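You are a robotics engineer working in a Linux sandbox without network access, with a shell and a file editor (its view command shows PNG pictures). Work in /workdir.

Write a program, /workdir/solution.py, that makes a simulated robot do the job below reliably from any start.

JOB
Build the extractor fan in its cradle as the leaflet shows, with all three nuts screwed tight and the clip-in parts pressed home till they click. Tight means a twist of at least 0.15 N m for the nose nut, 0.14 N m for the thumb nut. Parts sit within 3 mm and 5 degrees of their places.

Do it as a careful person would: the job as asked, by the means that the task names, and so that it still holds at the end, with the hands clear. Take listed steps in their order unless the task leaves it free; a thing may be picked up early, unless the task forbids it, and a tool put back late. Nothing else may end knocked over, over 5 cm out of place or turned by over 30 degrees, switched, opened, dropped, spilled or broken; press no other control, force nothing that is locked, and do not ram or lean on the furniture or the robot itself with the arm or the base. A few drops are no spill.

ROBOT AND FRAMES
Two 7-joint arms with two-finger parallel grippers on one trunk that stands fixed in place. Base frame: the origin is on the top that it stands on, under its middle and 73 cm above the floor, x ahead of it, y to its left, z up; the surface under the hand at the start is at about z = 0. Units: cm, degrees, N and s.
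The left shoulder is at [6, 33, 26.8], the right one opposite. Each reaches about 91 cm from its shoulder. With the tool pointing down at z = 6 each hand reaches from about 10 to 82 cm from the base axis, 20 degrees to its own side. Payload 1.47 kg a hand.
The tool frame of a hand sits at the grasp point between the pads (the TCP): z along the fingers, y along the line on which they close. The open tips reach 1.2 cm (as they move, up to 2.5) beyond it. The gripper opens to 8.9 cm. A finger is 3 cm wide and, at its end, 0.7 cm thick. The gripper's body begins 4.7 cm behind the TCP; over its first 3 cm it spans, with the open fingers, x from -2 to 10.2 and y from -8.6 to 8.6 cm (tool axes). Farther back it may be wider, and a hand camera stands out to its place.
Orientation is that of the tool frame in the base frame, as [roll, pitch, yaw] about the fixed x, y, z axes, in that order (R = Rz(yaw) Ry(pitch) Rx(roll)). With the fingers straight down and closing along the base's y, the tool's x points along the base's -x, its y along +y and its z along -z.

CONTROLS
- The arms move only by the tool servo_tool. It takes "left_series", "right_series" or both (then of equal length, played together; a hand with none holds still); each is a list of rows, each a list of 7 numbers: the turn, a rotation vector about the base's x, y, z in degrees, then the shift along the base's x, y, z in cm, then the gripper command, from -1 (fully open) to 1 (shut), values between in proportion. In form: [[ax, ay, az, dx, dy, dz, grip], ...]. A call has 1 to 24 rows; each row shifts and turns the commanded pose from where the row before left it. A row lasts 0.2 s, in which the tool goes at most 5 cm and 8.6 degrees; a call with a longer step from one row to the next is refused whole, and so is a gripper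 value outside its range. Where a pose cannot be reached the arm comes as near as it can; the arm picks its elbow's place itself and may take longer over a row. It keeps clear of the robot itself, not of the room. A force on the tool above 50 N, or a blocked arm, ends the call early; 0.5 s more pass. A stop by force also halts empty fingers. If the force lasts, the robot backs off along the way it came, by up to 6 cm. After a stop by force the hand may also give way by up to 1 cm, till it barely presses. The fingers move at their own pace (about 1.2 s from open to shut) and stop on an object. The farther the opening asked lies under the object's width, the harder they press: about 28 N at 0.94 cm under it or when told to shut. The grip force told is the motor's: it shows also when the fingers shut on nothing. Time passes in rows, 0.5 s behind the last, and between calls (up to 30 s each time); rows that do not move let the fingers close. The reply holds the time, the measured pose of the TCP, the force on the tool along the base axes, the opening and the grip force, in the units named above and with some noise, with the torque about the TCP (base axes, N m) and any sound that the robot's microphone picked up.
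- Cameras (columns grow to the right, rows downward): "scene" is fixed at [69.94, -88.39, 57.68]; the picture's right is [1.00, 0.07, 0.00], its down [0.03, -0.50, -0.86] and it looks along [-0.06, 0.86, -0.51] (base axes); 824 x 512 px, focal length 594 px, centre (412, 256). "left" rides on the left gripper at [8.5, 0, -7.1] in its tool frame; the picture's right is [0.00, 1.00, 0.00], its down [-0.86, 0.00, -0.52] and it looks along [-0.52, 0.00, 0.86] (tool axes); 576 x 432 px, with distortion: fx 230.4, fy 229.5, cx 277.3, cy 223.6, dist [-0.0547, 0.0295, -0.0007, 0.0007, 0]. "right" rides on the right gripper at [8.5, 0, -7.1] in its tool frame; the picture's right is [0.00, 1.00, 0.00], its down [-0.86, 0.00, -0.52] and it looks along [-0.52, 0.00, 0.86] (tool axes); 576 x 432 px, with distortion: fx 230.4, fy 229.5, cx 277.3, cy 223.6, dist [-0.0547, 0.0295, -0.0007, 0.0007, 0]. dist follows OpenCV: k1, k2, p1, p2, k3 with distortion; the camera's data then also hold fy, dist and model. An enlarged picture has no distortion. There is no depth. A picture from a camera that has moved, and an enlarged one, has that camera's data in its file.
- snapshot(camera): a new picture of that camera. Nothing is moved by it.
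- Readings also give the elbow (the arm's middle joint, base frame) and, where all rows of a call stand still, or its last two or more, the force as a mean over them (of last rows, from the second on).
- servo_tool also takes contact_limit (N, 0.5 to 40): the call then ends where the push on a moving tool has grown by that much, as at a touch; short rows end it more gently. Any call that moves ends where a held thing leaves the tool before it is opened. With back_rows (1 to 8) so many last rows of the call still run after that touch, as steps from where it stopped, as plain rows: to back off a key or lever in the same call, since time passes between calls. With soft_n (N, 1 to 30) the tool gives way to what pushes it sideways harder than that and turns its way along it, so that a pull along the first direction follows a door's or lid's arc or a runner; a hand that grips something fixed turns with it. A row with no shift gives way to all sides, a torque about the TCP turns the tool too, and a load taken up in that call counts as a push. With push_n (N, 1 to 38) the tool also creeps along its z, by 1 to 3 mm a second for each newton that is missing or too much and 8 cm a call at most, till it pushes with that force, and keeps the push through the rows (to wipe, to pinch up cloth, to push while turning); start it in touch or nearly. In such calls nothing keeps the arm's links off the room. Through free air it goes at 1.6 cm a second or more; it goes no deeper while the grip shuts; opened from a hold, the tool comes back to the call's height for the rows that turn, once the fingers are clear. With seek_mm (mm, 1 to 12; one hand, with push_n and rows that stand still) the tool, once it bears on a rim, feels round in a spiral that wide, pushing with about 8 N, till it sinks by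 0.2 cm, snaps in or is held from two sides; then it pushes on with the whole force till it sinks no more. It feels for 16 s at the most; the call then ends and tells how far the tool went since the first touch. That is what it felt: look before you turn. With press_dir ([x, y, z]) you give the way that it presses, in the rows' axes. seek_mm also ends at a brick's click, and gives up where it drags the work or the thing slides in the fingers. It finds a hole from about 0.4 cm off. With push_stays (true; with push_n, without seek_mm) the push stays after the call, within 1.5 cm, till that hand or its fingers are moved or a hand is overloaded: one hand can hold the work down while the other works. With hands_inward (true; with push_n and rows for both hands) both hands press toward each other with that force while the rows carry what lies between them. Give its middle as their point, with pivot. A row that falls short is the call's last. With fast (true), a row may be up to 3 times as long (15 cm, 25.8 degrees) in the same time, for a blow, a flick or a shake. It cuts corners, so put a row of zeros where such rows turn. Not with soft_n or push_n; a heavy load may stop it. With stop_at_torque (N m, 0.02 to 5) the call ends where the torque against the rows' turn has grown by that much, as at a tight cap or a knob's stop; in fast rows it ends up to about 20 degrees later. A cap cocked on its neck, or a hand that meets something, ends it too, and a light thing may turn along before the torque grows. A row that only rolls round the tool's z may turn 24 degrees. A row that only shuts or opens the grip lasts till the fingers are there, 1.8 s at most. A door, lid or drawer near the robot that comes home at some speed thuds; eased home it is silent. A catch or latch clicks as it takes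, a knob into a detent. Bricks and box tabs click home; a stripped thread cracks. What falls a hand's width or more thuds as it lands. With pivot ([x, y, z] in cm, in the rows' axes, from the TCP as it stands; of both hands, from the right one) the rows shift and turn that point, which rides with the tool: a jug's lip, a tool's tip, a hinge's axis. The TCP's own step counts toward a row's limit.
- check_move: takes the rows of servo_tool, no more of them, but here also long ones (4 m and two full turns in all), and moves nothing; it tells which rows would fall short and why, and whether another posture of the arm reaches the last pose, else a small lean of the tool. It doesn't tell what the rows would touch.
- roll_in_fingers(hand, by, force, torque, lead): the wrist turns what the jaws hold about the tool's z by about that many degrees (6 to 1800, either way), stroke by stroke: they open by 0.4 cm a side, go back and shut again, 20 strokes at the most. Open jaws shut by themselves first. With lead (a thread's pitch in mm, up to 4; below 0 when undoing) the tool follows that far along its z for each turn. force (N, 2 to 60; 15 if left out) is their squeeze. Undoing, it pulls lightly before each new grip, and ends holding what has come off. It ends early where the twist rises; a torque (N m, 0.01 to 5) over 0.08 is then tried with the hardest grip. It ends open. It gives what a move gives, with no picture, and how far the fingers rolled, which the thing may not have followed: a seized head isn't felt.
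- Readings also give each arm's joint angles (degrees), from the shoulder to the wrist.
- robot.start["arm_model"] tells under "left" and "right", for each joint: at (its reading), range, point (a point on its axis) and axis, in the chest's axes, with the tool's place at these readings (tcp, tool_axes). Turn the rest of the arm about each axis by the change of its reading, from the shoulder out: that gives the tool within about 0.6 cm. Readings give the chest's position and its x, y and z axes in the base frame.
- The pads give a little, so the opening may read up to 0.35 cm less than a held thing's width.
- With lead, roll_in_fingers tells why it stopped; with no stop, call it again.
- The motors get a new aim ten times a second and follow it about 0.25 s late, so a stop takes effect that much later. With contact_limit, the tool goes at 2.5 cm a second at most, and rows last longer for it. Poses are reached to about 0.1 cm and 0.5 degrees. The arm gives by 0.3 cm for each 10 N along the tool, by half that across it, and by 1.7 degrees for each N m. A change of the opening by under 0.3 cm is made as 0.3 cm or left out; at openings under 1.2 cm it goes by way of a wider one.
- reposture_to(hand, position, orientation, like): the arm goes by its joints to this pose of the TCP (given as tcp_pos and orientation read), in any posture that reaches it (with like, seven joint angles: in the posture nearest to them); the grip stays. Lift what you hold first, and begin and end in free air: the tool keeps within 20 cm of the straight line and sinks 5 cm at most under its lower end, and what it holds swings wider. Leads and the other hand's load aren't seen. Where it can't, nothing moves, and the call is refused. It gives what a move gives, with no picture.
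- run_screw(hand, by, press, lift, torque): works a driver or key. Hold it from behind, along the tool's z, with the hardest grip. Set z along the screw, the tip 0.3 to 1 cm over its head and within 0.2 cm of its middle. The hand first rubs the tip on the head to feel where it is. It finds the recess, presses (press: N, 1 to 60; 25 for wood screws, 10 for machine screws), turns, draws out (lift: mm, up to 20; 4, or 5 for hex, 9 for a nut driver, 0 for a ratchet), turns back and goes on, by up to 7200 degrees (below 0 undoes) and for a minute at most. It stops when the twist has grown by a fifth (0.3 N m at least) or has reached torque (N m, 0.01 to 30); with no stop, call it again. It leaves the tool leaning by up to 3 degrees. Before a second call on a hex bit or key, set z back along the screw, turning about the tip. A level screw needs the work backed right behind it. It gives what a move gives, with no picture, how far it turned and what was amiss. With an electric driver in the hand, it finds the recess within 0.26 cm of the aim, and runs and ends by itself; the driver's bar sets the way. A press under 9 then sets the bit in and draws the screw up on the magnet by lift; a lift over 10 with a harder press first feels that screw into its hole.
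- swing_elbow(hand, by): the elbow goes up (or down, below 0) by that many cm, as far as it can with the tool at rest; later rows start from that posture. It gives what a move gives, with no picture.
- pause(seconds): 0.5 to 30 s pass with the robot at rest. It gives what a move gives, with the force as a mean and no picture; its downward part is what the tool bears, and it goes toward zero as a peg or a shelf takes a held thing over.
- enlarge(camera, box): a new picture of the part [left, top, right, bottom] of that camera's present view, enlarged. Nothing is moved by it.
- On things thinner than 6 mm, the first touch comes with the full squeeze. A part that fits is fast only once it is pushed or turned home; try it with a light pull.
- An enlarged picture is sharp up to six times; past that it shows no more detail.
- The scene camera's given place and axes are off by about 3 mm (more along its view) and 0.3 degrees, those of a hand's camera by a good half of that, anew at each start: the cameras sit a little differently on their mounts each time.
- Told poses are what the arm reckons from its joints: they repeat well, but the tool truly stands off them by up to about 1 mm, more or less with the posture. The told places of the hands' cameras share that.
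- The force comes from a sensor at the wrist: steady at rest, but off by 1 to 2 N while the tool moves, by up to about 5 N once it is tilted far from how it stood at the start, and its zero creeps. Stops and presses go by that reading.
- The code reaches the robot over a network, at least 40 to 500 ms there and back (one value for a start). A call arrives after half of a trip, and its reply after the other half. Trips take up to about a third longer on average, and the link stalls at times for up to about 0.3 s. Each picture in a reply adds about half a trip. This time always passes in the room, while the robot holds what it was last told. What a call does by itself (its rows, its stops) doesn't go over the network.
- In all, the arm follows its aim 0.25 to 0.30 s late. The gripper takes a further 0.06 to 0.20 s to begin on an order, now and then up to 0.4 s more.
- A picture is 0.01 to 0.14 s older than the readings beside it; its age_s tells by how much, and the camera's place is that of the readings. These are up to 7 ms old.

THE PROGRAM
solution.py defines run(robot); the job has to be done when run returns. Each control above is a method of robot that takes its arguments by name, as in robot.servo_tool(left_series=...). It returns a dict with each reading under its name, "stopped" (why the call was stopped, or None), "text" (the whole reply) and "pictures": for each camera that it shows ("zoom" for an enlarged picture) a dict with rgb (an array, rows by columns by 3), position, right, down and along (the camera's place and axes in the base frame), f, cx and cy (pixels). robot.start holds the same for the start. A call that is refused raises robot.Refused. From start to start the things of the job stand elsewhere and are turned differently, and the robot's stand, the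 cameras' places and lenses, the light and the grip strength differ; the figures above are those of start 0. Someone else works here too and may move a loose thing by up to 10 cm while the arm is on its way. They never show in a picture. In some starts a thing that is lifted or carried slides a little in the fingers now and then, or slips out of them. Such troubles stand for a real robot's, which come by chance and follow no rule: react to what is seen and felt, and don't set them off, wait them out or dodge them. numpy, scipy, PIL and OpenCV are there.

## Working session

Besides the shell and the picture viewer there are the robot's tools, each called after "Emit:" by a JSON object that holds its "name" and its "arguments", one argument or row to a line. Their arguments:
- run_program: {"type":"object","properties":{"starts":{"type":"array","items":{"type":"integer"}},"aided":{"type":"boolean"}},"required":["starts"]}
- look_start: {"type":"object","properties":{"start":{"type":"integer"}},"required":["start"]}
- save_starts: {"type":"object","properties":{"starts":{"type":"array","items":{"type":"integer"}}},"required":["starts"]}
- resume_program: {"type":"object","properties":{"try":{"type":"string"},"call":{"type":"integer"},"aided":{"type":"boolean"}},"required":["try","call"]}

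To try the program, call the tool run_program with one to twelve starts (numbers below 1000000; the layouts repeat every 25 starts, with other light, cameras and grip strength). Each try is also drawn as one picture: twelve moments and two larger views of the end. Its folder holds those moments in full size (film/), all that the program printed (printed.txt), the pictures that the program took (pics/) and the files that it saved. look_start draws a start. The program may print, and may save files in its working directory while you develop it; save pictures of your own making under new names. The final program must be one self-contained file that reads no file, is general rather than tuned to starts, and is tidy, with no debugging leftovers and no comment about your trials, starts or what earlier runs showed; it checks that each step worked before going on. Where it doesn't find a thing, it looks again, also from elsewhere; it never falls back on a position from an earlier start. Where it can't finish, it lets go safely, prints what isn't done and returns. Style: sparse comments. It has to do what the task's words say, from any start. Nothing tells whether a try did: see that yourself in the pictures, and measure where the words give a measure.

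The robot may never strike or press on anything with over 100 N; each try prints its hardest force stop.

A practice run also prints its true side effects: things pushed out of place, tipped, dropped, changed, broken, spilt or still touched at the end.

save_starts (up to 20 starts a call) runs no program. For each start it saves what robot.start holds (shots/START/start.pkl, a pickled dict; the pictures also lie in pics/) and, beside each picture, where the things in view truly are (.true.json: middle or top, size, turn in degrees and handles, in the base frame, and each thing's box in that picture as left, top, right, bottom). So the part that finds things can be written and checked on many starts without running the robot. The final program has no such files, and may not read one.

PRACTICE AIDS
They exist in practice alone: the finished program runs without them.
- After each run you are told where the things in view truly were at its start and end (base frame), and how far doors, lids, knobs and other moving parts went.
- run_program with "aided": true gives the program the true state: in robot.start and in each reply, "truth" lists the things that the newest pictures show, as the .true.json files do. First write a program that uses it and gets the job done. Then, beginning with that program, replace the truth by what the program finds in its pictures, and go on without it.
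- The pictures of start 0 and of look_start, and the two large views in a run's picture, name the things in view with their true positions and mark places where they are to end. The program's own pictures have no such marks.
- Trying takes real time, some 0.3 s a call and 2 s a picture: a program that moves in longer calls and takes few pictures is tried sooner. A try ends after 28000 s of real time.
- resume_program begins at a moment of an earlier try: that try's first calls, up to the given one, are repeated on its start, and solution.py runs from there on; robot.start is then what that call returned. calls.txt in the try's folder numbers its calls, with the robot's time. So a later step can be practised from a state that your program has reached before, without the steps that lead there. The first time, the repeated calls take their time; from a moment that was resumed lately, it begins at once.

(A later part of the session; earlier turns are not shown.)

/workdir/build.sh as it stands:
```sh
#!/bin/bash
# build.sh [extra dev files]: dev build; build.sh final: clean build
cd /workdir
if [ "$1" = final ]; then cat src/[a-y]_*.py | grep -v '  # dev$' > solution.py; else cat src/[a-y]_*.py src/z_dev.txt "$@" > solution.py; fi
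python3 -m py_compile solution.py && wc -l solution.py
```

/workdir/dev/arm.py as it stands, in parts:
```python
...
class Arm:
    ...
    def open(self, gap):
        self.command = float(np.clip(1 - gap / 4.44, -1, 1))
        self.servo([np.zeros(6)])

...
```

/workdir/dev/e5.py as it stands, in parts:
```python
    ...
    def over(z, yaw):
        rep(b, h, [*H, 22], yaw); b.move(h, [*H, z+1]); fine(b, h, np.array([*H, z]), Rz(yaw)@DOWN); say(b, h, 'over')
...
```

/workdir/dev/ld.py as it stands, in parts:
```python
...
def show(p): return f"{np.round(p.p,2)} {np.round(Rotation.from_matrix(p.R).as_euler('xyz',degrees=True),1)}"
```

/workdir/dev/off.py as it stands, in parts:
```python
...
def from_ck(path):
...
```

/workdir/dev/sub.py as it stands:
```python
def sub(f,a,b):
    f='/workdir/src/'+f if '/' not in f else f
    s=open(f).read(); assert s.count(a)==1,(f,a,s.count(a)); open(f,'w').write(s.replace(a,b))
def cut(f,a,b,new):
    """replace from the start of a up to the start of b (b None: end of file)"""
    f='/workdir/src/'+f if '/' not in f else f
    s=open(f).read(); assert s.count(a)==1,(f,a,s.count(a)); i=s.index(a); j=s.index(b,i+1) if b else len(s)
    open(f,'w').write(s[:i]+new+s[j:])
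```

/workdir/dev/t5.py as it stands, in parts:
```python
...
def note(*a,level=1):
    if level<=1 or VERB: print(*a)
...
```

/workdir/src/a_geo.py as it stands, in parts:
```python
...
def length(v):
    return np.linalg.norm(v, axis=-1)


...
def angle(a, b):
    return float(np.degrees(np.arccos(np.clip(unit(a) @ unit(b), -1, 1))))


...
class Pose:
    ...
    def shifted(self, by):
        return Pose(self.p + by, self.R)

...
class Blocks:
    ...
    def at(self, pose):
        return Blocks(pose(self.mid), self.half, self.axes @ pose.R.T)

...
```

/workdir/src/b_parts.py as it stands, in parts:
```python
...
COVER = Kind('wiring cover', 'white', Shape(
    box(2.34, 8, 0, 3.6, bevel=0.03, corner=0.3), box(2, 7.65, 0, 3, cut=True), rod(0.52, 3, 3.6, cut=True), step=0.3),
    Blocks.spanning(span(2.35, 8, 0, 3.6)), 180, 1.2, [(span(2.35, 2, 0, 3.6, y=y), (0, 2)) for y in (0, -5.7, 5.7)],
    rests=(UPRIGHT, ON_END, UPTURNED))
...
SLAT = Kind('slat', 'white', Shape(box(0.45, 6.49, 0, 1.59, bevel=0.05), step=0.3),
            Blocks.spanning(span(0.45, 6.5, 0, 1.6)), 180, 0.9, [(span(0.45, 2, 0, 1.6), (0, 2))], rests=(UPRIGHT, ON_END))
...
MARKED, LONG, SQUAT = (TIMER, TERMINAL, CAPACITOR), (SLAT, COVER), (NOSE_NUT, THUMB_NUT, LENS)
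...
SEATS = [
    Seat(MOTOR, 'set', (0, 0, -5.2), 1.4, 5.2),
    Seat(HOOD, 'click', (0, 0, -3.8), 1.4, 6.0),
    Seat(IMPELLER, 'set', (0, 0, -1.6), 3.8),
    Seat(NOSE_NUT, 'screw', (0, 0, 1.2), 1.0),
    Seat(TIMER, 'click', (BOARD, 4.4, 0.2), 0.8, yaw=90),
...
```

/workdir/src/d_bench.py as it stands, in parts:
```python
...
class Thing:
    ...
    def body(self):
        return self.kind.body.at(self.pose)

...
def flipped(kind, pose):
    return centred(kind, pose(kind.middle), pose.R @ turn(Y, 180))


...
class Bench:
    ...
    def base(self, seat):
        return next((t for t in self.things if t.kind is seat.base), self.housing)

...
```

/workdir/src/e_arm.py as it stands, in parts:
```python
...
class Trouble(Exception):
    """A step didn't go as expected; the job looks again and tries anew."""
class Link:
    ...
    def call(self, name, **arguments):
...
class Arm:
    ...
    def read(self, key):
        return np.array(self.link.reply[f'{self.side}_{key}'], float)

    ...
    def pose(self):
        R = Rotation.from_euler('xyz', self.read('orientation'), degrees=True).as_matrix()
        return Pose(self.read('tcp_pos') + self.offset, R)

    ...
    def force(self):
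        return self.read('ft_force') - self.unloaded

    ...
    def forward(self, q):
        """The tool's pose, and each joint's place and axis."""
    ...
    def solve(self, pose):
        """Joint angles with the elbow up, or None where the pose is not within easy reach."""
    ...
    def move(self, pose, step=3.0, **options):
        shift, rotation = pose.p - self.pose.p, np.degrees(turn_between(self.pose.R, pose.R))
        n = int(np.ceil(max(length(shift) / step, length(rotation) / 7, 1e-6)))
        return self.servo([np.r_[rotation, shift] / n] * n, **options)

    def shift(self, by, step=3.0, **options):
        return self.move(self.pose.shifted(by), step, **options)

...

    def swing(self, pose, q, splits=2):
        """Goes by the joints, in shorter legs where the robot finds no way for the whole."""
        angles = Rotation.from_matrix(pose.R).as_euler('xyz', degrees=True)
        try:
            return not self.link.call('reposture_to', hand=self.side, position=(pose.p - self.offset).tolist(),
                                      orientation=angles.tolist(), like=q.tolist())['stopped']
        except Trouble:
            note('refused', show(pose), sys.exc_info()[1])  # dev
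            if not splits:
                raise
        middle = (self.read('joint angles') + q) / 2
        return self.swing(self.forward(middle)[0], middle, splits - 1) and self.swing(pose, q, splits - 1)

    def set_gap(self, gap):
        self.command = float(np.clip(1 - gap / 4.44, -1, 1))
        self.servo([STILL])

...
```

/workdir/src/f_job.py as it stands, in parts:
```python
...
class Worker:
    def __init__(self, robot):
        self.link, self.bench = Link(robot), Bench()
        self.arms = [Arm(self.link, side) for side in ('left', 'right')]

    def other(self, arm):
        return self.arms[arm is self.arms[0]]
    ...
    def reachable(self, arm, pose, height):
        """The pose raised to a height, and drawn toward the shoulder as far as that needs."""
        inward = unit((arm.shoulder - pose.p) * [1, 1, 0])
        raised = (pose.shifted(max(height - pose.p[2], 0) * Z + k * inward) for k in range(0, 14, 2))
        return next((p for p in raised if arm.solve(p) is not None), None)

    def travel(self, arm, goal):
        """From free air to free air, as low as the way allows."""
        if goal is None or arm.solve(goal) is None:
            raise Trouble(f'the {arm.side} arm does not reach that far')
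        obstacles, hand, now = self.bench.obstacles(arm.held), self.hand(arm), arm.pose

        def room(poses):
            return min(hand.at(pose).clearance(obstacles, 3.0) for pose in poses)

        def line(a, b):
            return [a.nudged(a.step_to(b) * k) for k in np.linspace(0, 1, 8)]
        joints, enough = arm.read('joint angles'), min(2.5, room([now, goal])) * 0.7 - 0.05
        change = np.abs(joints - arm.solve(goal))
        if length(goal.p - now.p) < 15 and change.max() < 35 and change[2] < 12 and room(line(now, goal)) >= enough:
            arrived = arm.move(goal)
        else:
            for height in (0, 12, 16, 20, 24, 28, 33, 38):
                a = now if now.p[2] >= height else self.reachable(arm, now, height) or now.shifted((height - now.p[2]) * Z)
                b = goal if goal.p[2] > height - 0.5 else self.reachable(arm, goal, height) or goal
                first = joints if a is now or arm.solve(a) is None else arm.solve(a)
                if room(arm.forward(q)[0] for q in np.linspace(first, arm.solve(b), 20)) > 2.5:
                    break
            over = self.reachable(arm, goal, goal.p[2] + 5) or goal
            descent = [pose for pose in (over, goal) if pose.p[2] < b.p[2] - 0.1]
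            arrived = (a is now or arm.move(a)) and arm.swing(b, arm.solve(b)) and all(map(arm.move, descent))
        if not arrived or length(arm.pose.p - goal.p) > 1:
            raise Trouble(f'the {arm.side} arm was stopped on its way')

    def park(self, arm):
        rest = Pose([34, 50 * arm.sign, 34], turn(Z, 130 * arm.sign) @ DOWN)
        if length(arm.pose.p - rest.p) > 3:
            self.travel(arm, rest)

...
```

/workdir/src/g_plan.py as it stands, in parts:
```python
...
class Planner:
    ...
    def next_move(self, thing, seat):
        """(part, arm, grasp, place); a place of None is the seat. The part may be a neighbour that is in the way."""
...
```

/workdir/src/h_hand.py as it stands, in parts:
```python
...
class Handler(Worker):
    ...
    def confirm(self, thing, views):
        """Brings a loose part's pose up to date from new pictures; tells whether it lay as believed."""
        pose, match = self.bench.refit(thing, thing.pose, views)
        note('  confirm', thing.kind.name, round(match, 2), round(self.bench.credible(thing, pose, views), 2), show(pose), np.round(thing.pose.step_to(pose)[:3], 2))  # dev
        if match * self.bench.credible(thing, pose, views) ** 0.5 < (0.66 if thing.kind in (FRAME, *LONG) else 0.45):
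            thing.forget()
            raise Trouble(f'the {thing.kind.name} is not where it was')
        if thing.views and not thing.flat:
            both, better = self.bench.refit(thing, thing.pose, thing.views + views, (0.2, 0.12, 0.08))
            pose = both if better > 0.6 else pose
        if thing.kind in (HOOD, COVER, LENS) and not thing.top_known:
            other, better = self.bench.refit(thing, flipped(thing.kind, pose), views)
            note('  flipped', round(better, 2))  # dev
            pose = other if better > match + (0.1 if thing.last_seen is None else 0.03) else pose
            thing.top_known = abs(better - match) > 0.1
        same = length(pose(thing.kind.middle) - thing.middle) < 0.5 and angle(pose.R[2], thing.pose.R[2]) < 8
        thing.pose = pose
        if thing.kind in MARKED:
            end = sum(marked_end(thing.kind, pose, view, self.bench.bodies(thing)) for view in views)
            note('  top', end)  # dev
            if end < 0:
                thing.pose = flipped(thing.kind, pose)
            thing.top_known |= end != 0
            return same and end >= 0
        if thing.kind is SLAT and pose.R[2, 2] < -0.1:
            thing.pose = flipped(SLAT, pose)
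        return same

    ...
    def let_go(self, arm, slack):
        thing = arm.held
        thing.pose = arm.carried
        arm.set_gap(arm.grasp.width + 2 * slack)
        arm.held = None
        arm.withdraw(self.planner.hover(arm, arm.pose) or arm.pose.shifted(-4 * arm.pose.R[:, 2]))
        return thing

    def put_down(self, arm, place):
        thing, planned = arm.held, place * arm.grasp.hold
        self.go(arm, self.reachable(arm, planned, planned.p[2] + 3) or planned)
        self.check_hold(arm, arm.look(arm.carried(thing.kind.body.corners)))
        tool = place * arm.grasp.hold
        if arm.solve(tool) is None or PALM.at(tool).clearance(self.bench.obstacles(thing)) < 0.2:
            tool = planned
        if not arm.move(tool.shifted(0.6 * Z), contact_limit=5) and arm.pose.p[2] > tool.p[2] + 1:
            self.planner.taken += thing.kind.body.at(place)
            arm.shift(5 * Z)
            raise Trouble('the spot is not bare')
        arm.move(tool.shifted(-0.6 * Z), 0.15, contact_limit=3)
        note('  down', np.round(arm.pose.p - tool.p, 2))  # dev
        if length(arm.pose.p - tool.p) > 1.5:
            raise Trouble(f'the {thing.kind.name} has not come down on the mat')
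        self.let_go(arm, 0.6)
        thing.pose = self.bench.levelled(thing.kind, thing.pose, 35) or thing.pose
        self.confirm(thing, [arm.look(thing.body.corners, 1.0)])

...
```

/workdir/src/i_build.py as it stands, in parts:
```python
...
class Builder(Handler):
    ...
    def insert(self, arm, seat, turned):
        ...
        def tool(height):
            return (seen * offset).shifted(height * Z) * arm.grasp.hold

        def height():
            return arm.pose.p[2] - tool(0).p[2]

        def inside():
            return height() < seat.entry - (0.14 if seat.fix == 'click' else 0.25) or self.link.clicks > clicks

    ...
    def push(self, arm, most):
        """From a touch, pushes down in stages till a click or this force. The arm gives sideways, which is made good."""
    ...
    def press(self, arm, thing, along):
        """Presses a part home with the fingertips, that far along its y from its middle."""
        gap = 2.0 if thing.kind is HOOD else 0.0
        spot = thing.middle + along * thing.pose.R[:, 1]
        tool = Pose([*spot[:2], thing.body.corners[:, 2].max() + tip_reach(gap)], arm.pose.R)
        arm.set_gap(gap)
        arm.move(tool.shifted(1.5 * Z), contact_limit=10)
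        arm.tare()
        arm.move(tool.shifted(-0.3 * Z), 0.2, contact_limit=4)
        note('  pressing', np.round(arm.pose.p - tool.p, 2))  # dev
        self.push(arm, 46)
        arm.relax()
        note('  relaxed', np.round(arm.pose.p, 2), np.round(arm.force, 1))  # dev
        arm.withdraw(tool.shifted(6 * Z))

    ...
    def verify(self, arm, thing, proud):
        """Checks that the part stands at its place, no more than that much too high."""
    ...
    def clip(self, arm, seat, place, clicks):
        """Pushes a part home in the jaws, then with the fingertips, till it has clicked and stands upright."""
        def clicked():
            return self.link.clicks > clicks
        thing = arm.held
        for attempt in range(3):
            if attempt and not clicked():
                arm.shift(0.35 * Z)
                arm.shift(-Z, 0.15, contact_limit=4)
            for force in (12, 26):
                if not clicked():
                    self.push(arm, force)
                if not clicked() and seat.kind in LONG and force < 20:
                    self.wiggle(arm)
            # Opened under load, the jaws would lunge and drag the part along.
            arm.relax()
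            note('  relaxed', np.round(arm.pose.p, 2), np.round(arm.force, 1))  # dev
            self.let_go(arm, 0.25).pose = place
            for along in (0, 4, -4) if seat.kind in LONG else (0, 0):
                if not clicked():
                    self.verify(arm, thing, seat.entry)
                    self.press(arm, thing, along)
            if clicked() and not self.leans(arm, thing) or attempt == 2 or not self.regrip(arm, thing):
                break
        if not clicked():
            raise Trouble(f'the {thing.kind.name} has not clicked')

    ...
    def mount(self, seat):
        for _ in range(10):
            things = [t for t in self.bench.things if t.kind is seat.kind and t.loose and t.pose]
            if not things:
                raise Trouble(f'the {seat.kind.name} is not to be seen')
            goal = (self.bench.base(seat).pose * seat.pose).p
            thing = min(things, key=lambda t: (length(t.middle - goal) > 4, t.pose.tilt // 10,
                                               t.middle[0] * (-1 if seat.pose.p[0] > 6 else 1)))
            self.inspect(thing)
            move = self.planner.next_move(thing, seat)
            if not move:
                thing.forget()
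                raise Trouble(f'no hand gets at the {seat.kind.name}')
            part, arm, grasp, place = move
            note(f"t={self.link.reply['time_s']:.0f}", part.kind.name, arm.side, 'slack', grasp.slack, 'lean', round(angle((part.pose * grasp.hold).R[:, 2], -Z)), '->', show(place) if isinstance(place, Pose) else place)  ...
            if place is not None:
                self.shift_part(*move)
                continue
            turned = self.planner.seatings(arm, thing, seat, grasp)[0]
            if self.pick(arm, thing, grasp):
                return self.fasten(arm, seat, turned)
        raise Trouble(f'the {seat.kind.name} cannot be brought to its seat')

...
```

```bash
cd /workdir && python3 - <<'EOF'
import glob,re,collections
L=collections.defaultdict(list);P=collections.defaultdict(list);F=collections.defaultdict(list)
for f in sorted(glob.glob('runs/03[12]_*/log.txt')):
    k=None
    for l in open(f):
        m=re.match(r'== step \d+ (.*) call',l)
        if m:k=m[1]
        m=re.match(r'  lowered (\S+) of',l)
        if m:L[k].append(float(m[1]))
        m=re.match(r'  firmer (\S+)',l)
        if m:F[k].append(float(m[1]))
        m=re.match(r'  pressing \[(.*)\]',l)
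        if m:P[k].append(float(m[1].split()[-1]))
for k in L: print(k,'\n  lowered',sorted(L[k]),'\n  firmer',sorted(F[k]),'\n  press',sorted(P[k]))
EOF
```

```text
motor 
  lowered [-0.05, -0.05, -0.04, -0.03, -0.02, -0.02, -0.02, 0.0, -0.0, -0.0, 0.01, 0.01, 0.01, 0.02, 0.02, 0.02, 0.02, 0.03, 0.03, 0.03, 0.04, 0.04, 1.26, 1.29, 1.3, 1.31, 1.39, 1.54, 1.64] 
  firmer [] 
  press []
hood 
  lowered [0.1, 0.1, 0.1, 0.11, 0.11, 0.11, 0.12, 0.12, 0.13, 0.14, 0.14, 0.14, 0.14, 0.14, 1.21, 1.32, 1.34, 1.34, 1.37, 1.37, 1.38, 1.38, 1.39, 1.39, 1.39, 1.39, 1.4, 1.4, 1.41, 1.41, 1.42, 1.44] 
  firmer [0.07, 0.1, 0.11, 0.11, 0.12, 0.14, 1.31, 1.33, 1.35, 1.37, 1.37, 1.38, 1.39, 1.4, 1.41, 1.41, 1.41] 
  press [0.14, 0.17, 0.18, 0.29, 0.95]
impeller 
  lowered [-0.03, -0.01, -0.01, 0.0, -0.0, 0.0, 0.0, 0.01, 0.01, 0.01, 0.02, 0.02, 0.03, 0.03, 0.03, 0.03, 0.04, 0.04, 0.05, 0.06, 0.06, 0.08, 2.81, 2.82, 3.7] 
  firmer [] 
  press []
nose nut 
  lowered [0.55, 0.55, 0.55, 0.56, 0.57, 0.57, 0.57, 0.57, 0.57, 0.57, 0.58, 0.58, 0.58, 0.58, 0.6, 0.6, 0.61, 0.61, 0.62, 0.63, 0.68, 0.75, 0.78, 0.85, 0.87, 0.89, 0.9, 0.92, 0.93, 0.94, 0.96, 0.97, 1.01, 1.13, 1.21, 1.23, 1.34] 
  firmer [] 
  press []
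timer module 
  lowered [0.55, 0.56, 0.6, 0.61, 0.62, 0.64, 0.64, 0.65, 0.65, 0.65, 0.65, 0.67, 0.67, 0.68, 0.68, 0.69, 0.7, 0.7, 0.7, 0.73, 0.79, 0.79, 0.82, 0.82] 
  firmer [0.51, 0.56, 0.57, 0.58, 0.58, 0.59, 0.59, 0.6, 0.6, 0.6, 0.61, 0.62, 0.66] 
  press [0.46]
capacitor 
  lowered [0.52, 0.53, 0.53, 0.54, 0.54, 0.55, 0.56, 0.56, 0.57, 0.57, 0.57, 0.58, 0.58, 0.61, 0.61, 0.63, 0.64, 0.77] 
  firmer [0.58] 
  press []
terminal block 
  lowered [0.11, 0.12, 0.12, 0.13, 0.14, 0.6, 0.6, 0.63, 0.66, 0.68, 0.69, 0.69, 0.7, 0.71, 0.72, 0.72, 0.73, 0.75, 0.75, 0.75, 0.82, 0.85] 
  firmer [0.11, 0.13, 0.14, 0.14, 0.14, 0.14, 0.16, 0.17, 0.67, 0.71, 0.73, 0.81, 0.83] 
  press [0.15, 0.16, 0.18, 0.19]
wiring cover 
  lowered [0.08, 0.09, 0.1, 0.12, 0.12, 0.13, 0.13, 0.14, 0.15, 0.15, 0.16, 0.17, 0.47, 0.92, 0.98, 0.99, 1.0, 1.01, 1.01, 1.03] 
  firmer [0.2, 0.46, 0.71, 0.79, 0.92, 0.97, 1.01] 
  press []
front frame 
  lowered [-0.06, -0.05, -0.04, -0.01, -0.01, 0.03, 0.04, 0.07, 0.09, 4.02, 4.06, 4.28, 4.33, 4.36, 4.36, 4.39, 4.46] 
  firmer [] 
  press []
thumb nut 
  lowered [0.39, 0.44, 0.44, 0.44, 0.45, 0.45, 0.45, 0.45, 0.45, 0.45, 0.46, 0.46, 0.46, 0.47, 0.47, 0.47, 0.48, 0.48, 0.48, 0.49, 0.49, 0.5, 0.5, 0.51, 0.54, 0.58, 0.6, 1.03, 1.05, 1.05, 1.06, 1.07, 1.08, 1.08, 1.09, 1.1, 1.12, 1.13, 1.13, 1.14, 1.14, 1.14, 1.14, 1.14, 1.15, 1.15, 1.16, 1.16, 1.16, 1.16, 1.17, 1.18, 1.19, 1.19, 1.2, 1.27] 
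  firmer [] 
  press []
pilot lens 
  lowered [0.02, 0.09, 0.12, 0.33, 0.33, 0.33, 0.34, 0.36, 0.36, 0.37, 0.37, 0.39, 0.39, 0.39, 0.39, 0.4, 0.41, 0.42, 0.45, 0.47] 
  firmer [-0.1, -0.07, -0.06, -0.05, -0.02, 0.03, 0.03, 0.04, 0.04, 0.05, 0.05, 0.16, 0.34, 0.35, 0.35, 0.42, 0.46] 
  press []
slat 
  lowered [0.01, 0.01, 0.02, 0.07, 0.09, 0.13, 0.14, 0.14, 0.14, 0.15, 0.15, 0.15, 0.17, 0.19, 0.19, 0.21, 0.21, 0.23, 0.23, 0.24, 0.26, 0.28, 0.29, 0.35, 0.45, 0.47, 0.48, 0.48, 0.5, 0.51, 0.51, 0.52, 0.52, 0.53, 0.54, 0.54, 0.55, 0.55, 0.56, 0.56, 0.57, 0.57, 0.57, 0.58, 0.59, 0.59, 0.59, 0.59, 0.59, 0.59, 0.59, 0.59, 0.6, 0.6, 0.6, 0.6, 0.6, 0.6, 0.6, 0.61, 0.61, 0.62, 0.62, 0.62, 0.62, 0.62, 0.62, 0.62, 0.63, 0.63, 0.63, 0.63, 0.64, 0.64, 0.64, 0.64, 0.64, 0.65, 0.65, 0.65, 0.65, 0.65, 0.66, 0.66, 0.67, 0.68, 0.68, 0.68, 0.68, 0.69, 0.72, 0.72, 0.72, 0.72, 0.72, 0.74, 0.75, 0.81, 0.89, 0.9, 0.96, 0.99] 
  firmer [-0.02, -0.02, -0.02, 0.0, 0.01, 0.01, 0.01, 0.02, 0.02, 0.02, 0.02, 0.04, 0.05, 0.06, 0.06, 0.08, 0.12, 0.13, 0.15, 0.16, 0.18, 0.19, 0.21, 0.21, 0.22, 0.24, 0.24, 0.28, 0.28, 0.29, 0.29, 0.29, 0.3, 0.31, 0.31, 0.32, 0.33, 0.33, 0.34, 0.35, 0.35, 0.35, 0.35, 0.35, 0.36, 0.36, 0.36, 0.37, 0.37, 0.42, 0.44, 0.44, 0.44, 0.46, 0.54, 0.55, 0.57, 0.57, 0.58, 0.58, 0.58, 0.58, 0.69, 0.7] 
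  press [-0.37, -0.33, -0.32, -0.29, -0.26, -0.25, -0.08, -0.08, -0.08, -0.08, -0.08, -0.08, -0.07, -0.07, -0.06, -0.06, -0.06, -0.06, -0.05, -0.05, -0.04, -0.04, -0.04, -0.04, -0.03, -0.03, -0.02, -0.02, -0.02, -0.02, -0.0, -0.0, -0.0, 0.04, 0.05, 0.06, 0.06, 0.06, 0.06, 0.06, 0.06, 0.06, 0.07, 0.07, 0.07, 0.07, 0.07, 0.07, 0.07, 0.07, 0.07, 0.07, 0.08, 0.08, 0.08, 0.08, 0.08, 0.09, 0.09, 0.09, 0.09, 0.09, 0.1, 0.1, 0.11, 0.11, 0.11, 0.11, 0.11, 0.12, 0.12, 0.13, 0.2, 0.21, 0.22, 0.23, 0.24, 0.25, 0.26, 0.26, 0.27, 0.4, 0.41, 0.43, 0.44, 0.44, 0.44, 0.46, 0.46, 0.46, 0.47, 0.48, 0.48, 0.66, 0.66, 0.67, 0.67, 0.67, 0.69, 0.69, 0.7, 0.7]
```

```bash
cd /workdir && cat dev/sub.py && python3 - <<'EOF'
exec(open('/workdir/dev/sub.py').read())
cut('e_arm.py', "    def swing(self, pose, q, splits=2):", "    def set_gap", '''    def swing(self, pose, q, splits=3):
        """Goes straight by the joints. Where that strays far from the tool's straight line, the robot would choose a
        way of its own, blind to the room; such a move is made in legs."""
        way = np.linspace(self.read('joint angles'), q, 9)
        path = np.array([self.forward(k)[0].p for k in way])
        stray, dip = length(path - np.linspace(path[0], path[-1], 9)).max(), path[[0, -1], 2].min() - path[:, 2].min()
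        if stray < 15 and dip < 3 or not splits:
            angles = Rotation.from_matrix(pose.R).as_euler('xyz', degrees=True)
            try:
                return not self.link.call('reposture_to', hand=self.side, position=(pose.p - self.offset).tolist(),
                                          orientation=angles.tolist(), like=q.tolist())['stopped']
            except Trouble:
                note('refused', show(pose), round(stray), round(dip), sys.exc_info()[1])  # dev
                if not splits:
                    raise
        middle = self.forward(way[4])[0].shifted(self.offset)
        return self.swing(middle, way[4], splits - 1) and self.swing(pose, q, splits - 1)

''')
sub('f_job.py', """        self.arms = [Arm(self.link, side) for side in ('left', 'right')]
""", """        self.arms = [Arm(self.link, side) for side in ('left', 'right')]
        self.care = {}
""")
sub('f_job.py', "            arrived = arm.move(goal)\n", "            arrived = arm.move(goal, **self.care)\n")
cut('f_job.py', "            over = self.reachable(arm, goal, goal.p[2] + 5) or goal", "    def park", '''            over = self.reachable(arm, goal, goal.p[2] + 3.5) or goal
            arrived = ((a is now or arm.move(a, **self.care)) and arm.swing(b, arm.solve(b))
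                       and (over.p[2] > b.p[2] - 0.1 or arm.move(over, 2.5, **self.care))
                       and (b is goal or arm.move(goal, contact_limit=15)))
        if not arrived or length(arm.pose.p - goal.p) > 1:
            # The room is not as believed, so the arms feel their way from here on.
            self.care = {'contact_limit': 15}
            arm.shift(4 * Z, **self.care)
            raise Trouble(f'the {arm.side} arm was stopped on its way')

''')
sub('h_hand.py', """        thing, planned = arm.held, place * arm.grasp.hold
""", """        thing, planned, taken = arm.held, place * arm.grasp.hold, self.planner.taken
        # The spot stays barred if the part cannot be put down there.
        self.planner.taken = taken + thing.kind.body.at(place)
""")
sub('h_hand.py', """            self.planner.taken += thing.kind.body.at(place)
""", "")
sub('h_hand.py', """        self.let_go(arm, 0.6)
        thing.pose = self.bench.levelled""", """        self.planner.taken = taken
        self.let_go(arm, 0.6)
        thing.pose = self.bench.levelled""")
sub('h_hand.py', "if thing.kind is SLAT and pose.R[2, 2] < -0.1:", "if thing.kind is SLAT and pose.R[2, 2] < -0.1 and not thing.top_known:")
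sub('i_build.py', "            return height() < seat.entry - (0.14 if seat.fix == 'click' else 0.25) or self.link.clicks > clicks",
 "            mouth = min(seat.entry, 1) - 0.14 if seat.fix == 'click' else seat.entry - 0.25\n            return height() < mouth or self.link.clicks > clicks")
sub('i_build.py', "        self.push(arm, 46)\n", "        # A part that is jammed high up would give way with a blow under the full force.\n        self.push(arm, 46 if arm.pose.p[2] < tool.p[2] + 0.7 else 20)\n")
sub('i_build.py', """            for along in (0, 4, -4) if seat.kind in LONG else (0, 0):
                if not clicked():
                    self.verify(arm, thing, seat.entry)
                    self.press(arm, thing, along)
""", """            for along in {SLAT: [0], COVER: [0, 4, -4]}.get(seat.kind, [0, 0]):
                if not clicked():
                    self.verify(arm, thing, seat.entry)
                    self.press(arm, thing, along)
            if seat.kind is SLAT and not clicked():
                # A slat looks the same from both edges, but only one of them clips in.
                thing.pose, thing.top_known = flipped(SLAT, thing.pose), True
                break
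""")
sub('i_build.py', """            thing = min(things, key=lambda t: (length(t.middle - goal) > 4, t.pose.tilt // 10,
""", """            thing = min(things, key=lambda t: (length(t.middle - goal) > 4, not t.top_known, t.pose.tilt // 10,
""")
EOF
grep -n "offset" src/e_arm.py; echo '{}' > dev/cfg.json; ./build.sh; ls runs/032_start22 | head -30; grep -n "step\|TROUBLE" runs/032_start22/log.txt | cut -c1-150
```

```text
def sub(f,a,b):
    f='/workdir/src/'+f if '/' not in f else f
    s=open(f).read(); assert s.count(a)==1,(f,a,s.count(a)); open(f,'w').write(s.replace(a,b))
def cut(f,a,b,new):
    """replace from the start of a up to the start of b (b None: end of file)"""
    f='/workdir/src/'+f if '/' not in f else f
    s=open(f).read(); assert s.count(a)==1,(f,a,s.count(a)); i=s.index(a); j=s.index(b,i+1) if b else len(s)
    open(f,'w').write(s[:i]+new+s[j:])
51:        self.offset, self.skew, self.unloaded = np.zeros(3), Pose(), np.zeros(3)
64:        return Pose(self.read('tcp_pos') + self.offset, R)
187:                return not self.link.call('reposture_to', hand=self.side, position=(pose.p - self.offset).tolist(),
193:        middle = self.forward(way[4])[0].shifted(self.offset)
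212:        view.cam = (view.cam * self.skew).shifted(self.offset)
1882 solution.py
calls.txt
ck00.pkl
ck01.pkl
ck02.pkl
ck03.pkl
ck04.pkl
ck05.pkl
ck06.pkl
ck07.pkl
ck08.pkl
ck09.pkl
ck10.pkl
ck11.pkl
ck12.pkl
ck13.pkl
ck14.pkl
ck15.pkl
ck16.pkl
film
film.png
k001_hold_motor.jpg
k002_hold_motor.jpg
k003_base_housing.jpg
k004_verify_motor.jpg
k005_hold_hood.jpg
k006_base_housing.jpg
k007_verify_hood.jpg
k008_hold_impeller.jpg
k009_base_housing.jpg
k010_verify_impeller.jpg
18:== step 0 motor call 43 t=77
24:TROUBLE the motor is not between the jaws
40:== step 1 hood call 109 t=197
61:== step 2 impeller call 144 t=243
69:== step 3 nose nut call 172 t=281
97:== step 4 timer module call 301 t=479
139:== step 5 capacitor call 386 t=603
173:== step 6 terminal block call 453 t=708
190:== step 7 wiring cover call 486 t=752
206:== step 8 front frame call 516 t=794
214:== step 9 thumb nut call 542 t=834
220:TROUBLE the left arm was stopped on its way
253:TROUBLE the thumb nut is not between the jaws
283:== step 10 thumb nut call 768 t=1264
320:TROUBLE the thumb nut does not go in
356:== step 11 pilot lens call 992 t=1627
369:== step 12 slat call 1014 t=1654
385:== step 13 slat call 1040 t=1691
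398:== step 14 slat call 1067 t=1730
414:== step 15 slat call 1095 t=1766
427:== step 16 slat call 1117 t=1796
578:TROUBLE the slat has not clicked
702:TROUBLE the slat has not clicked
823:TROUBLE the slat has not clicked
941:TROUBLE the slat has not clicked
1059:TROUBLE the slat has not clicked
1181:TROUBLE the slat has not clicked
```

```bash
cd /workdir && sed -n '214,226p;283,325p' runs/032_start22/log.txt | cut -c1-260; grep -h "stopped:" runs/03[12]*/log.txt | sed 's/[0-9.]\+/N/g' | cut -c1-150 | sort | uniq -c | sort -rn
```

```text
== step 9 thumb nut call 542 t=834
t=834 thumb nut left slack 0.6 lean 0 -> None
  confirm thumb nut 0.79 0.8 [52.57 19.23  1.2 ] [ 0.  -0.  -0.2] [-0.02 -0.02 -0.01]
  took thumb nut left 2.08 2.04
    stopped: reposture_to stopped (left hand): the held thing left the tool; the commanded pose is now the measured one
    ['heard: thud']
TROUBLE the left arm was stopped on its way
found thumb nut  0.72 [54.91  4.74  1.2 ] [ 0.  -0.   0.6]
t=862 thumb nut left slack 0.6 lean 5 -> [48.22 10.44  1.2 ] [0.  0.  0.6]
  confirm thumb nut 0.63 0.83 [54.92  4.48  1.2 ] [ 0.  -0.   0.6] [ 0.   -0.26 -0.01]
  took thumb nut left 2.04 2.04
  hold 0.71 [ 0.2  -0.04  0.  ] [-0.1  0.3  0. ] | slid 0.69 [ 0.03 -0.03  0.16] [-0.1  1.8  0. ]
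  down [0.04 0.   0.28]
== step 10 thumb nut call 768 t=1264
  confirm thumb nut 0.7 0.94 [37.47 30.63  2.19] [90.   0.2 95.8] [-0.18 -0.03  0.24]
t=1269 thumb nut left slack 0.6 lean 25 -> [48.19 12.67  1.43] [15.   0.   5.6]
  confirm thumb nut 0.78 0.78 [37.43 30.53  2.22] [90.   0.2 96.5] [-0.04 -0.09  0.02]
  took thumb nut left 2.04 2.04
  hold 0.73 [0.06 0.12 0.  ] [-0.  -0.1  0. ] | slid 0.8 [-0.04  0.1   0.17] [-0.1 -2.3  0. ]
  down [0.06 0.03 0.12]
  confirm thumb nut 0.74 1 [48.2  12.64  1.2 ] [ 0.  -0.   5.7] [-0.07  0.18  0.  ]
t=1294 thumb nut right slack 0.6 lean 0 -> None
  confirm thumb nut 0.7 1 [48.08 12.64  1.2 ] [-0.  -0.   5.7] [-0.12 -0.    0.  ]
  took thumb nut right 2.04 2.04
  hold 0.79 [-0.18  0.   -0.  ] [ 0.  0. -0.] | slid 0.77 [-0.   -0.   -0.17] [-0.   0.8 -0. ]
  base 0.79 [-0.    0.    0.04] [-0.03  0.05 -0.14]
  lowered 1.16 of 1.15 [ 0.02 -0.03] [-0.2 -0.2  1.2] [-0.12 -0.02 -0.03]
  lifted 1.46 [ 0.2 -0.1 -0.1]
  hold 0.74 [-0.01  0.04 -0.  ] [ 0.1 -0.  -0. ] | slid 0.75 [-0.    0.04 -0.01] [ 0.4 -0.1 -0. ]
  base 0.78 [ 0.02 -0.01  0.04] [-0.02  0.05 -0.14]
  lowered 1.16 of 1.15 [ 0.09 -0.  ] [0.5 0.2 0.4] [-0.17  0.   -0.03]
  sought 1.18 [ 0.16 -0.05] None
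  lifted 1.17 [0.4 0.9 2.7]
  hold 0.75 [-0.03  0.01 -0.  ] [ 0.1 -0.  -0. ] | slid 0.76 [ 0.    0.01 -0.03] [ 0.3 -0.1  0. ]
  base 0.74 [ 0.   -0.02  0.04] [-0.02  0.05 -0.14]
  lowered 1.15 of 1.15 [0.05 0.1 ] [0.2 0.2 0.9] [-0.14 -0.03 -0.02]
  sought 1.04 [ 0.53 -0.77] None
  lifted 1.08 [ 3.9 -1.1  4.2]
  hold 0.76 [-0.01 -0.01  0.  ] [ 0.1 -0.   0. ] | slid 0.77 [-0.   -0.01 -0.01] [ 0.3 -0.2  0. ]
  base 0.77 [ 0.02 -0.04  0.04] [-0.02  0.05 -0.15]
  lowered 1.15 of 1.15 [-0.04 -0.04] [-0.2 -0.1  0.8] [-0.09 -0.04 -0.02]
  sought 1.14 [-0.35  0.15] None
  lifted 1.14 [ 1.  -2.1  7.3]
  hold 0.74 [0.03 0.03 0.  ] [ 0.1 -0.  -0. ] | slid 0.75 [-0.    0.03  0.03] [ 0.3 -0.2 -0. ]
  base 0.76 [ 0.03 -0.04  0.04] [-0.02  0.04 -0.16]
  lowered 1.13 of 1.15 [ 0.1  -0.03] [-0.5  0.2  0.8] [-0.14 -0.04 -0.02]
  sought 1.01 [ 0.73 -0.25] None
  lifted 1.08 [3.7 2.  5.1]
  hold 0.78 [ 0.01 -0.05  0.  ] [-0.  -0.1  0. ] | slid 0.78 [-0.   -0.05  0.01] [ 0.2 -0.8  0. ]
  base 0.73 [ 0.   -0.03  0.04] [-0.02  0.05 -0.16]
TROUBLE the thumb nut does not go in
  hold 0.78 [0.25 0.05 0.  ] [ 0.  0. -0.] | slid 0.78 [-0.    0.03  0.23] [ 0.3 -0.2 -0. ]
  down [0.01 0.04 0.24]
  confirm thumb nut 0.74 1 [ 48.21 -25.56   2.75] [ 180.     0.  -149.9] [-0.11 -0.03 -0.  ]
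t=1425 thumb nut right slack 0.6 lean 10 -> [ 42.92 -35.86   2.72] [-114.     0.  -149.9]
  confirm thumb nut 0.7 0.75 [ 48.16 -25.29   2.75] [-180.    -0.  -149.9] [-0.05  0.27  0.  ]
     58     stopped: roll_in_fingers the twist at the wrist rose to the torque asked for
      8     stopped: servo_tool stopped in row N (right hand): the arm was blocked (upper arm on something outside); the commanded pose is now the measured on
      7     stopped: servo_tool stopped in row N (right hand): it sank and bears again, or is held from two sides; the commanded pose is now the measured one
      5     stopped: servo_tool stopped in row N (right hand): the force on the tool passed its limit at N N (the readings are from after the stop); the comma
      4     stopped: servo_tool stopped in row N (right hand): the held thing left the tool; the commanded pose is now the measured one
      4     stopped: reposture_to stopped (right hand): the arm was blocked (upper arm on something outside); the commanded pose is now the measured one
      3     stopped: servo_tool stopped in row N (left hand): the held thing left the tool; the commanded pose is now the measured one
      3     stopped: servo_tool stopped in row N (left hand): the arm was blocked; the commanded pose is now the measured one
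      3     stopped: servo_tool stopped in row N (left hand): it sank and bears again, or is held from two sides; the commanded pose is now the measured one
      3     stopped: reposture_to stopped (left hand): the held thing left the tool; the commanded pose is now the measured one
      1     stopped: servo_tool stopped in row N (left hand): the force on the tool passed its limit at N N (the readings are from after the stop); the comman
      1     stopped: roll_in_fingers the grip shut on nothing
      1     stopped: reposture_to stopped (right hand): the held thing left the tool; the commanded pose is now the measured one
      1     stopped: reposture_to stopped (right hand): the force on the tool passed its limit at N N (the readings are from after the stop); the commanded po
```

```bash
cd /workdir && grep -l "blocked" runs/03[12]*/log.txt; python3 - <<'EOF'
exec(open('/workdir/dev/sub.py').read())
sub('e_arm.py', """        middle = self.forward(way[4])[0].shifted(self.offset)
        return self.swing(middle, way[4], splits - 1)""", """        return self.swing(self.forward(way[4])[0], way[4], splits - 1)""")
sub('f_job.py', """            # The room is not as believed, so the arms feel their way from here on.
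            self.care = {'contact_limit': 15}
            arm.shift(4 * Z, **self.care)
""", """            if 'held thing' not in str(self.link.reply['stopped']):
                # The room is not as believed, so the arms feel their way from here on.
                self.care = {'contact_limit': 15}
                arm.shift(4 * Z, **self.care)
""")
EOF
./build.sh; cat > dev/t11.py <<'EOF'
exec(open('/workdir/dev/off.py').read())
import time
for run in ('032_start22','032_start21','031_start4','031_start10'):
  for n in range(12,17):
    if not os.path.exists(f'/workdir/runs/{run}/ck{n}.pkl'): continue
    b=from_ck(f'{run}/ck{n}.pkl'); seat=SEATS[n]
    t=next(t for t in b.bench.things if t.kind is SLAT and t.loose)
    t.pose=flipped(SLAT,b.bench.base(seat).pose*seat.pose); t.top_known=True
    out=[]; t0=time.time()
    for k in range(6):
        m=b.planner.next_move(t,seat)
        if not m: out.append('STUCK'); break
        part,arm,g,place=m
        tool=part.pose*g.hold
        out.append(f"{arm.side} sl{g.slack} lean{angle(tool.R[:,2],-Z):.0f} at{g.hold.p.round(1)} -> {place and show(place)}")
        if place is None: break
        part.pose=place
    print(run,n,round(time.time()-t0,1),*out,sep='\n    ')
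EOF
python3 dev/t11.py 2>&1 | grep -v -i "gimbal\|def show"
```

```text
runs/031_start13/log.txt
runs/031_start19/log.txt
runs/031_start20/log.txt
runs/031_start22/log.txt
runs/031_start23/log.txt
runs/032_start13/log.txt
1882 solution.py
032_start22
    12
    4.2
    right sl0.6 lean0 at[ 0.   0.  -1.7] -> [ 48.31 -26.56   2.79] [180.    0.   60.2]
    right sl0.6 lean35 at[ 0.   1.6 -1.5] -> [ 47.61 -26.16   7.69] [90.  -0.  60.2]
    right sl0.6 lean35 at[0.  2.  2.8] -> [ 56.31 -26.54   1.2 ] [  0.    0.  150.2]
    right sl0.6 lean0 at[0.  0.  3.3] -> None
032_start22
    13
    0.2
    right sl0.6 lean35 at[ 0.   1.8 -1.7] -> [ 47.61 -26.16   7.69] [90.  -0.  60.2]
    right sl0.6 lean35 at[0.  2.  2.8] -> [ 56.31 -26.54   1.2 ] [  0.    0.  150.2]
    right sl0.6 lean0 at[0.  0.  3.3] -> None
032_start22
    14
    0.2
    right sl0.6 lean55 at[ 0.   1.7 -1.6] -> [ 47.61 -26.16   7.69] [90.  -0.  60.2]
    right sl0.6 lean35 at[0.  2.  2.8] -> [ 56.31 -26.54   1.2 ] [  0.    0.  150.2]
    right sl0.6 lean0 at[0.  0.  3.3] -> None
032_start22
    15
    0.2
    right sl0.6 lean35 at[ 0.   1.8 -1.7] -> [ 47.61 -26.16   7.69] [90.  -0.  60.2]
    right sl0.6 lean35 at[0.  2.  2.8] -> [ 56.31 -26.54   1.2 ] [  0.    0.  150.2]
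    right sl0.6 lean0 at[0.  0.  3.3] -> None
032_start22
    16
    5.1
    right sl0.6 lean0 at[ 0.   0.  -1.7] -> [ 48.31 -26.56   2.79] [180.    0.   60.2]
    right sl0.6 lean35 at[ 0.   1.6 -1.5] -> [ 47.61 -26.16   7.69] [90.  -0.  60.2]
    right sl0.6 lean35 at[0.  2.  2.8] -> [ 56.31 -26.54   1.2 ] [  0.    0.  150.2]
    right sl0.6 lean0 at[0.  0.  3.3] -> None
032_start21
    12
    4.1
    right sl0.6 lean0 at[ 0.   0.  -1.7] -> [48.28  6.48  2.8 ] [180.   0.   0.]
    left sl0.6 lean0 at[ 0.  0. -1.] -> [48.28  6.48  2.8 ] [180.   0. -60.]
    left sl0.6 lean35 at[ 0.   1.6 -1.5] -> [48.97  6.88  7.7 ] [ 90.  -0. -60.]
    left sl0.6 lean35 at[0.  2.  2.8] -> [63.28  6.49  1.21] [  0.   0. -30.]
    right sl0.6 lean0 at[0.  0.  3.3] -> None
032_start21
    13
    0.4
    right sl0.6 lean35 at[ 0.  2. -2.] -> [ 47.6  -36.92   7.7 ] [ 90.   -0.  120.1]
    right sl0.6 lean35 at[0.  2.  2.8] -> [ 53.3  -41.51   1.21] [  0.    0.  150.1]
    right sl0.6 lean0 at[0.  0.  3.3] -> None
032_start21
    14
    0.4
    right sl0.6 lean35 at[ 0.  2. -2.] -> [ 47.6  -36.92   7.7 ] [ 90.   -0.  120.1]
    right sl0.6 lean35 at[0.  2.  2.8] -> [ 53.3  -41.51   1.21] [  0.    0.  150.1]
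    right sl0.6 lean0 at[0.  0.  3.3] -> None
032_start21
    15
    0.4
    right sl0.6 lean35 at[ 0.  2. -2.] -> [ 47.6  -36.92   7.7 ] [ 90.   -0.  120.1]
    right sl0.6 lean35 at[0.  2.  2.8] -> [ 53.3  -41.51   1.21] [  0.    0.  150.1]
    right sl0.6 lean0 at[0.  0.  3.3] -> None
032_start21
    16
    4.6
    right sl0.6 lean0 at[ 0.   0.  -1.7] -> [48.28  6.48  2.8 ] [180.   0.   0.]
    left sl0.6 lean35 at[ 0.  -1.6 -1.5] -> [48.97  6.88  7.7 ] [-90.  -0. 120.]
    left sl0.6 lean35 at[ 0.  -2.   2.8] -> [48.28  6.48  1.21] [  0.   0. 120.]
    left sl0.6 lean0 at[0.  0.  3.3] -> None
```

```bash
cd /workdir && grep -n -B6 -A6 "blocked" runs/032_start13/log.txt | cut -c1-220 | head -60
```

```text
450-   pushed 46 [ 52.59 -11.48  14.82] [ 0.1  0.8 17.5] [ 0.07 -0.08 -0.06]
451-   pushed 46 [ 52.58 -11.47  14.84] [ 0.1 -0.7 22.6] [ 0.16 -0.06 -0.02]
452-   pushed 46 [ 52.57 -11.47  14.83] [-1.3  0.3 28.5] [ 0.26 -0.07 -0.03]
453-   pushed 46 [ 52.56 -11.47  14.83] [-1.2  1.  33.2] [ 0.39 -0.08 -0.06]
454-   pushed 46 [ 52.56 -11.47  14.82] [-3.6  1.7 39.5] [ 0.47 -0.08 -0.01]
455-   pushed 46 [ 52.55 -11.46  14.83] [-2.2  0.2 43.5] [ 0.5  -0.07 -0.01]
456:    stopped: servo_tool stopped in row 2 (left hand): the arm was blocked; the commanded pose is now the measured one
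457-   pushed 46 [ 52.53 -11.45  14.88] [-0.7  0.5  1.9] [-0.12 -0.11 -0.02]
458-   pushed 46 [ 52.58 -11.48  14.85] [-3.3  1.3  8.5] [ 0.05 -0.07  0.02]
459-  relaxed [ 52.58 -11.48  14.86] [-0.7  0.2  3. ]
460-  verify 0.9 [ 0.01 -0.    0.  ] [-1.2 -0.4 -0.1] TRUE [52.7, -7.6, 11.6] yaw 90.0 tilt 180
461-  pressing [ 0.06 -0.05  0.11]
462-   pushed 46 [52.71 -3.57 14.85] [-1.4  0.8  8.1] [-0.02 -0.04  0.01]
--
494-   pushed 46 [ 52.67 -11.54  14.84] [ 0.4  0.3 16.6] [ 0.06  0.02 -0.01]
495-   pushed 46 [ 52.66 -11.54  14.84] [-1.3  1.9 23.5] [0.12 0.05 0.  ]
496-   pushed 46 [ 52.64 -11.54  14.83] [ 1.   0.5 28.1] [ 0.26 -0.01 -0.03]
497-   pushed 46 [ 52.63 -11.53  14.83] [-0.1  1.2 33. ] [ 0.29 -0.02 -0.03]
498-   pushed 46 [ 52.63 -11.53  14.83] [-1.6  2.6 39.3] [ 0.38  0.03 -0.03]
499-   pushed 46 [ 52.63 -11.53  14.81] [-0.4  0.9 43.1] [ 0.47 -0.03 -0.01]
500:    stopped: servo_tool stopped in row 2 (left hand): the arm was blocked; the commanded pose is now the measured one
501-   pushed 46 [ 52.59 -11.51  14.85] [-1.3  0.8  2.5] [-0.08  0.01  0.  ]
502-   pushed 46 [ 52.6  -11.52  14.84] [-2.8  2.4  7.9] [0.06 0.03 0.01]
503-  relaxed [ 52.61 -11.51  14.85] [-0.9  0.2  2.7]
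504-  verify 0.89 [-0. -0.  0.] [-1.3 -0.5  0.1] TRUE [52.7, -7.7, 11.6] yaw 90.0 tilt 180
505-  pressing [-0.02 -0.01  0.12]
506-   pushed 46 [52.63 -3.61 14.86] [-1.   1.5  7.4] [-0.1   0.   -0.02]
```

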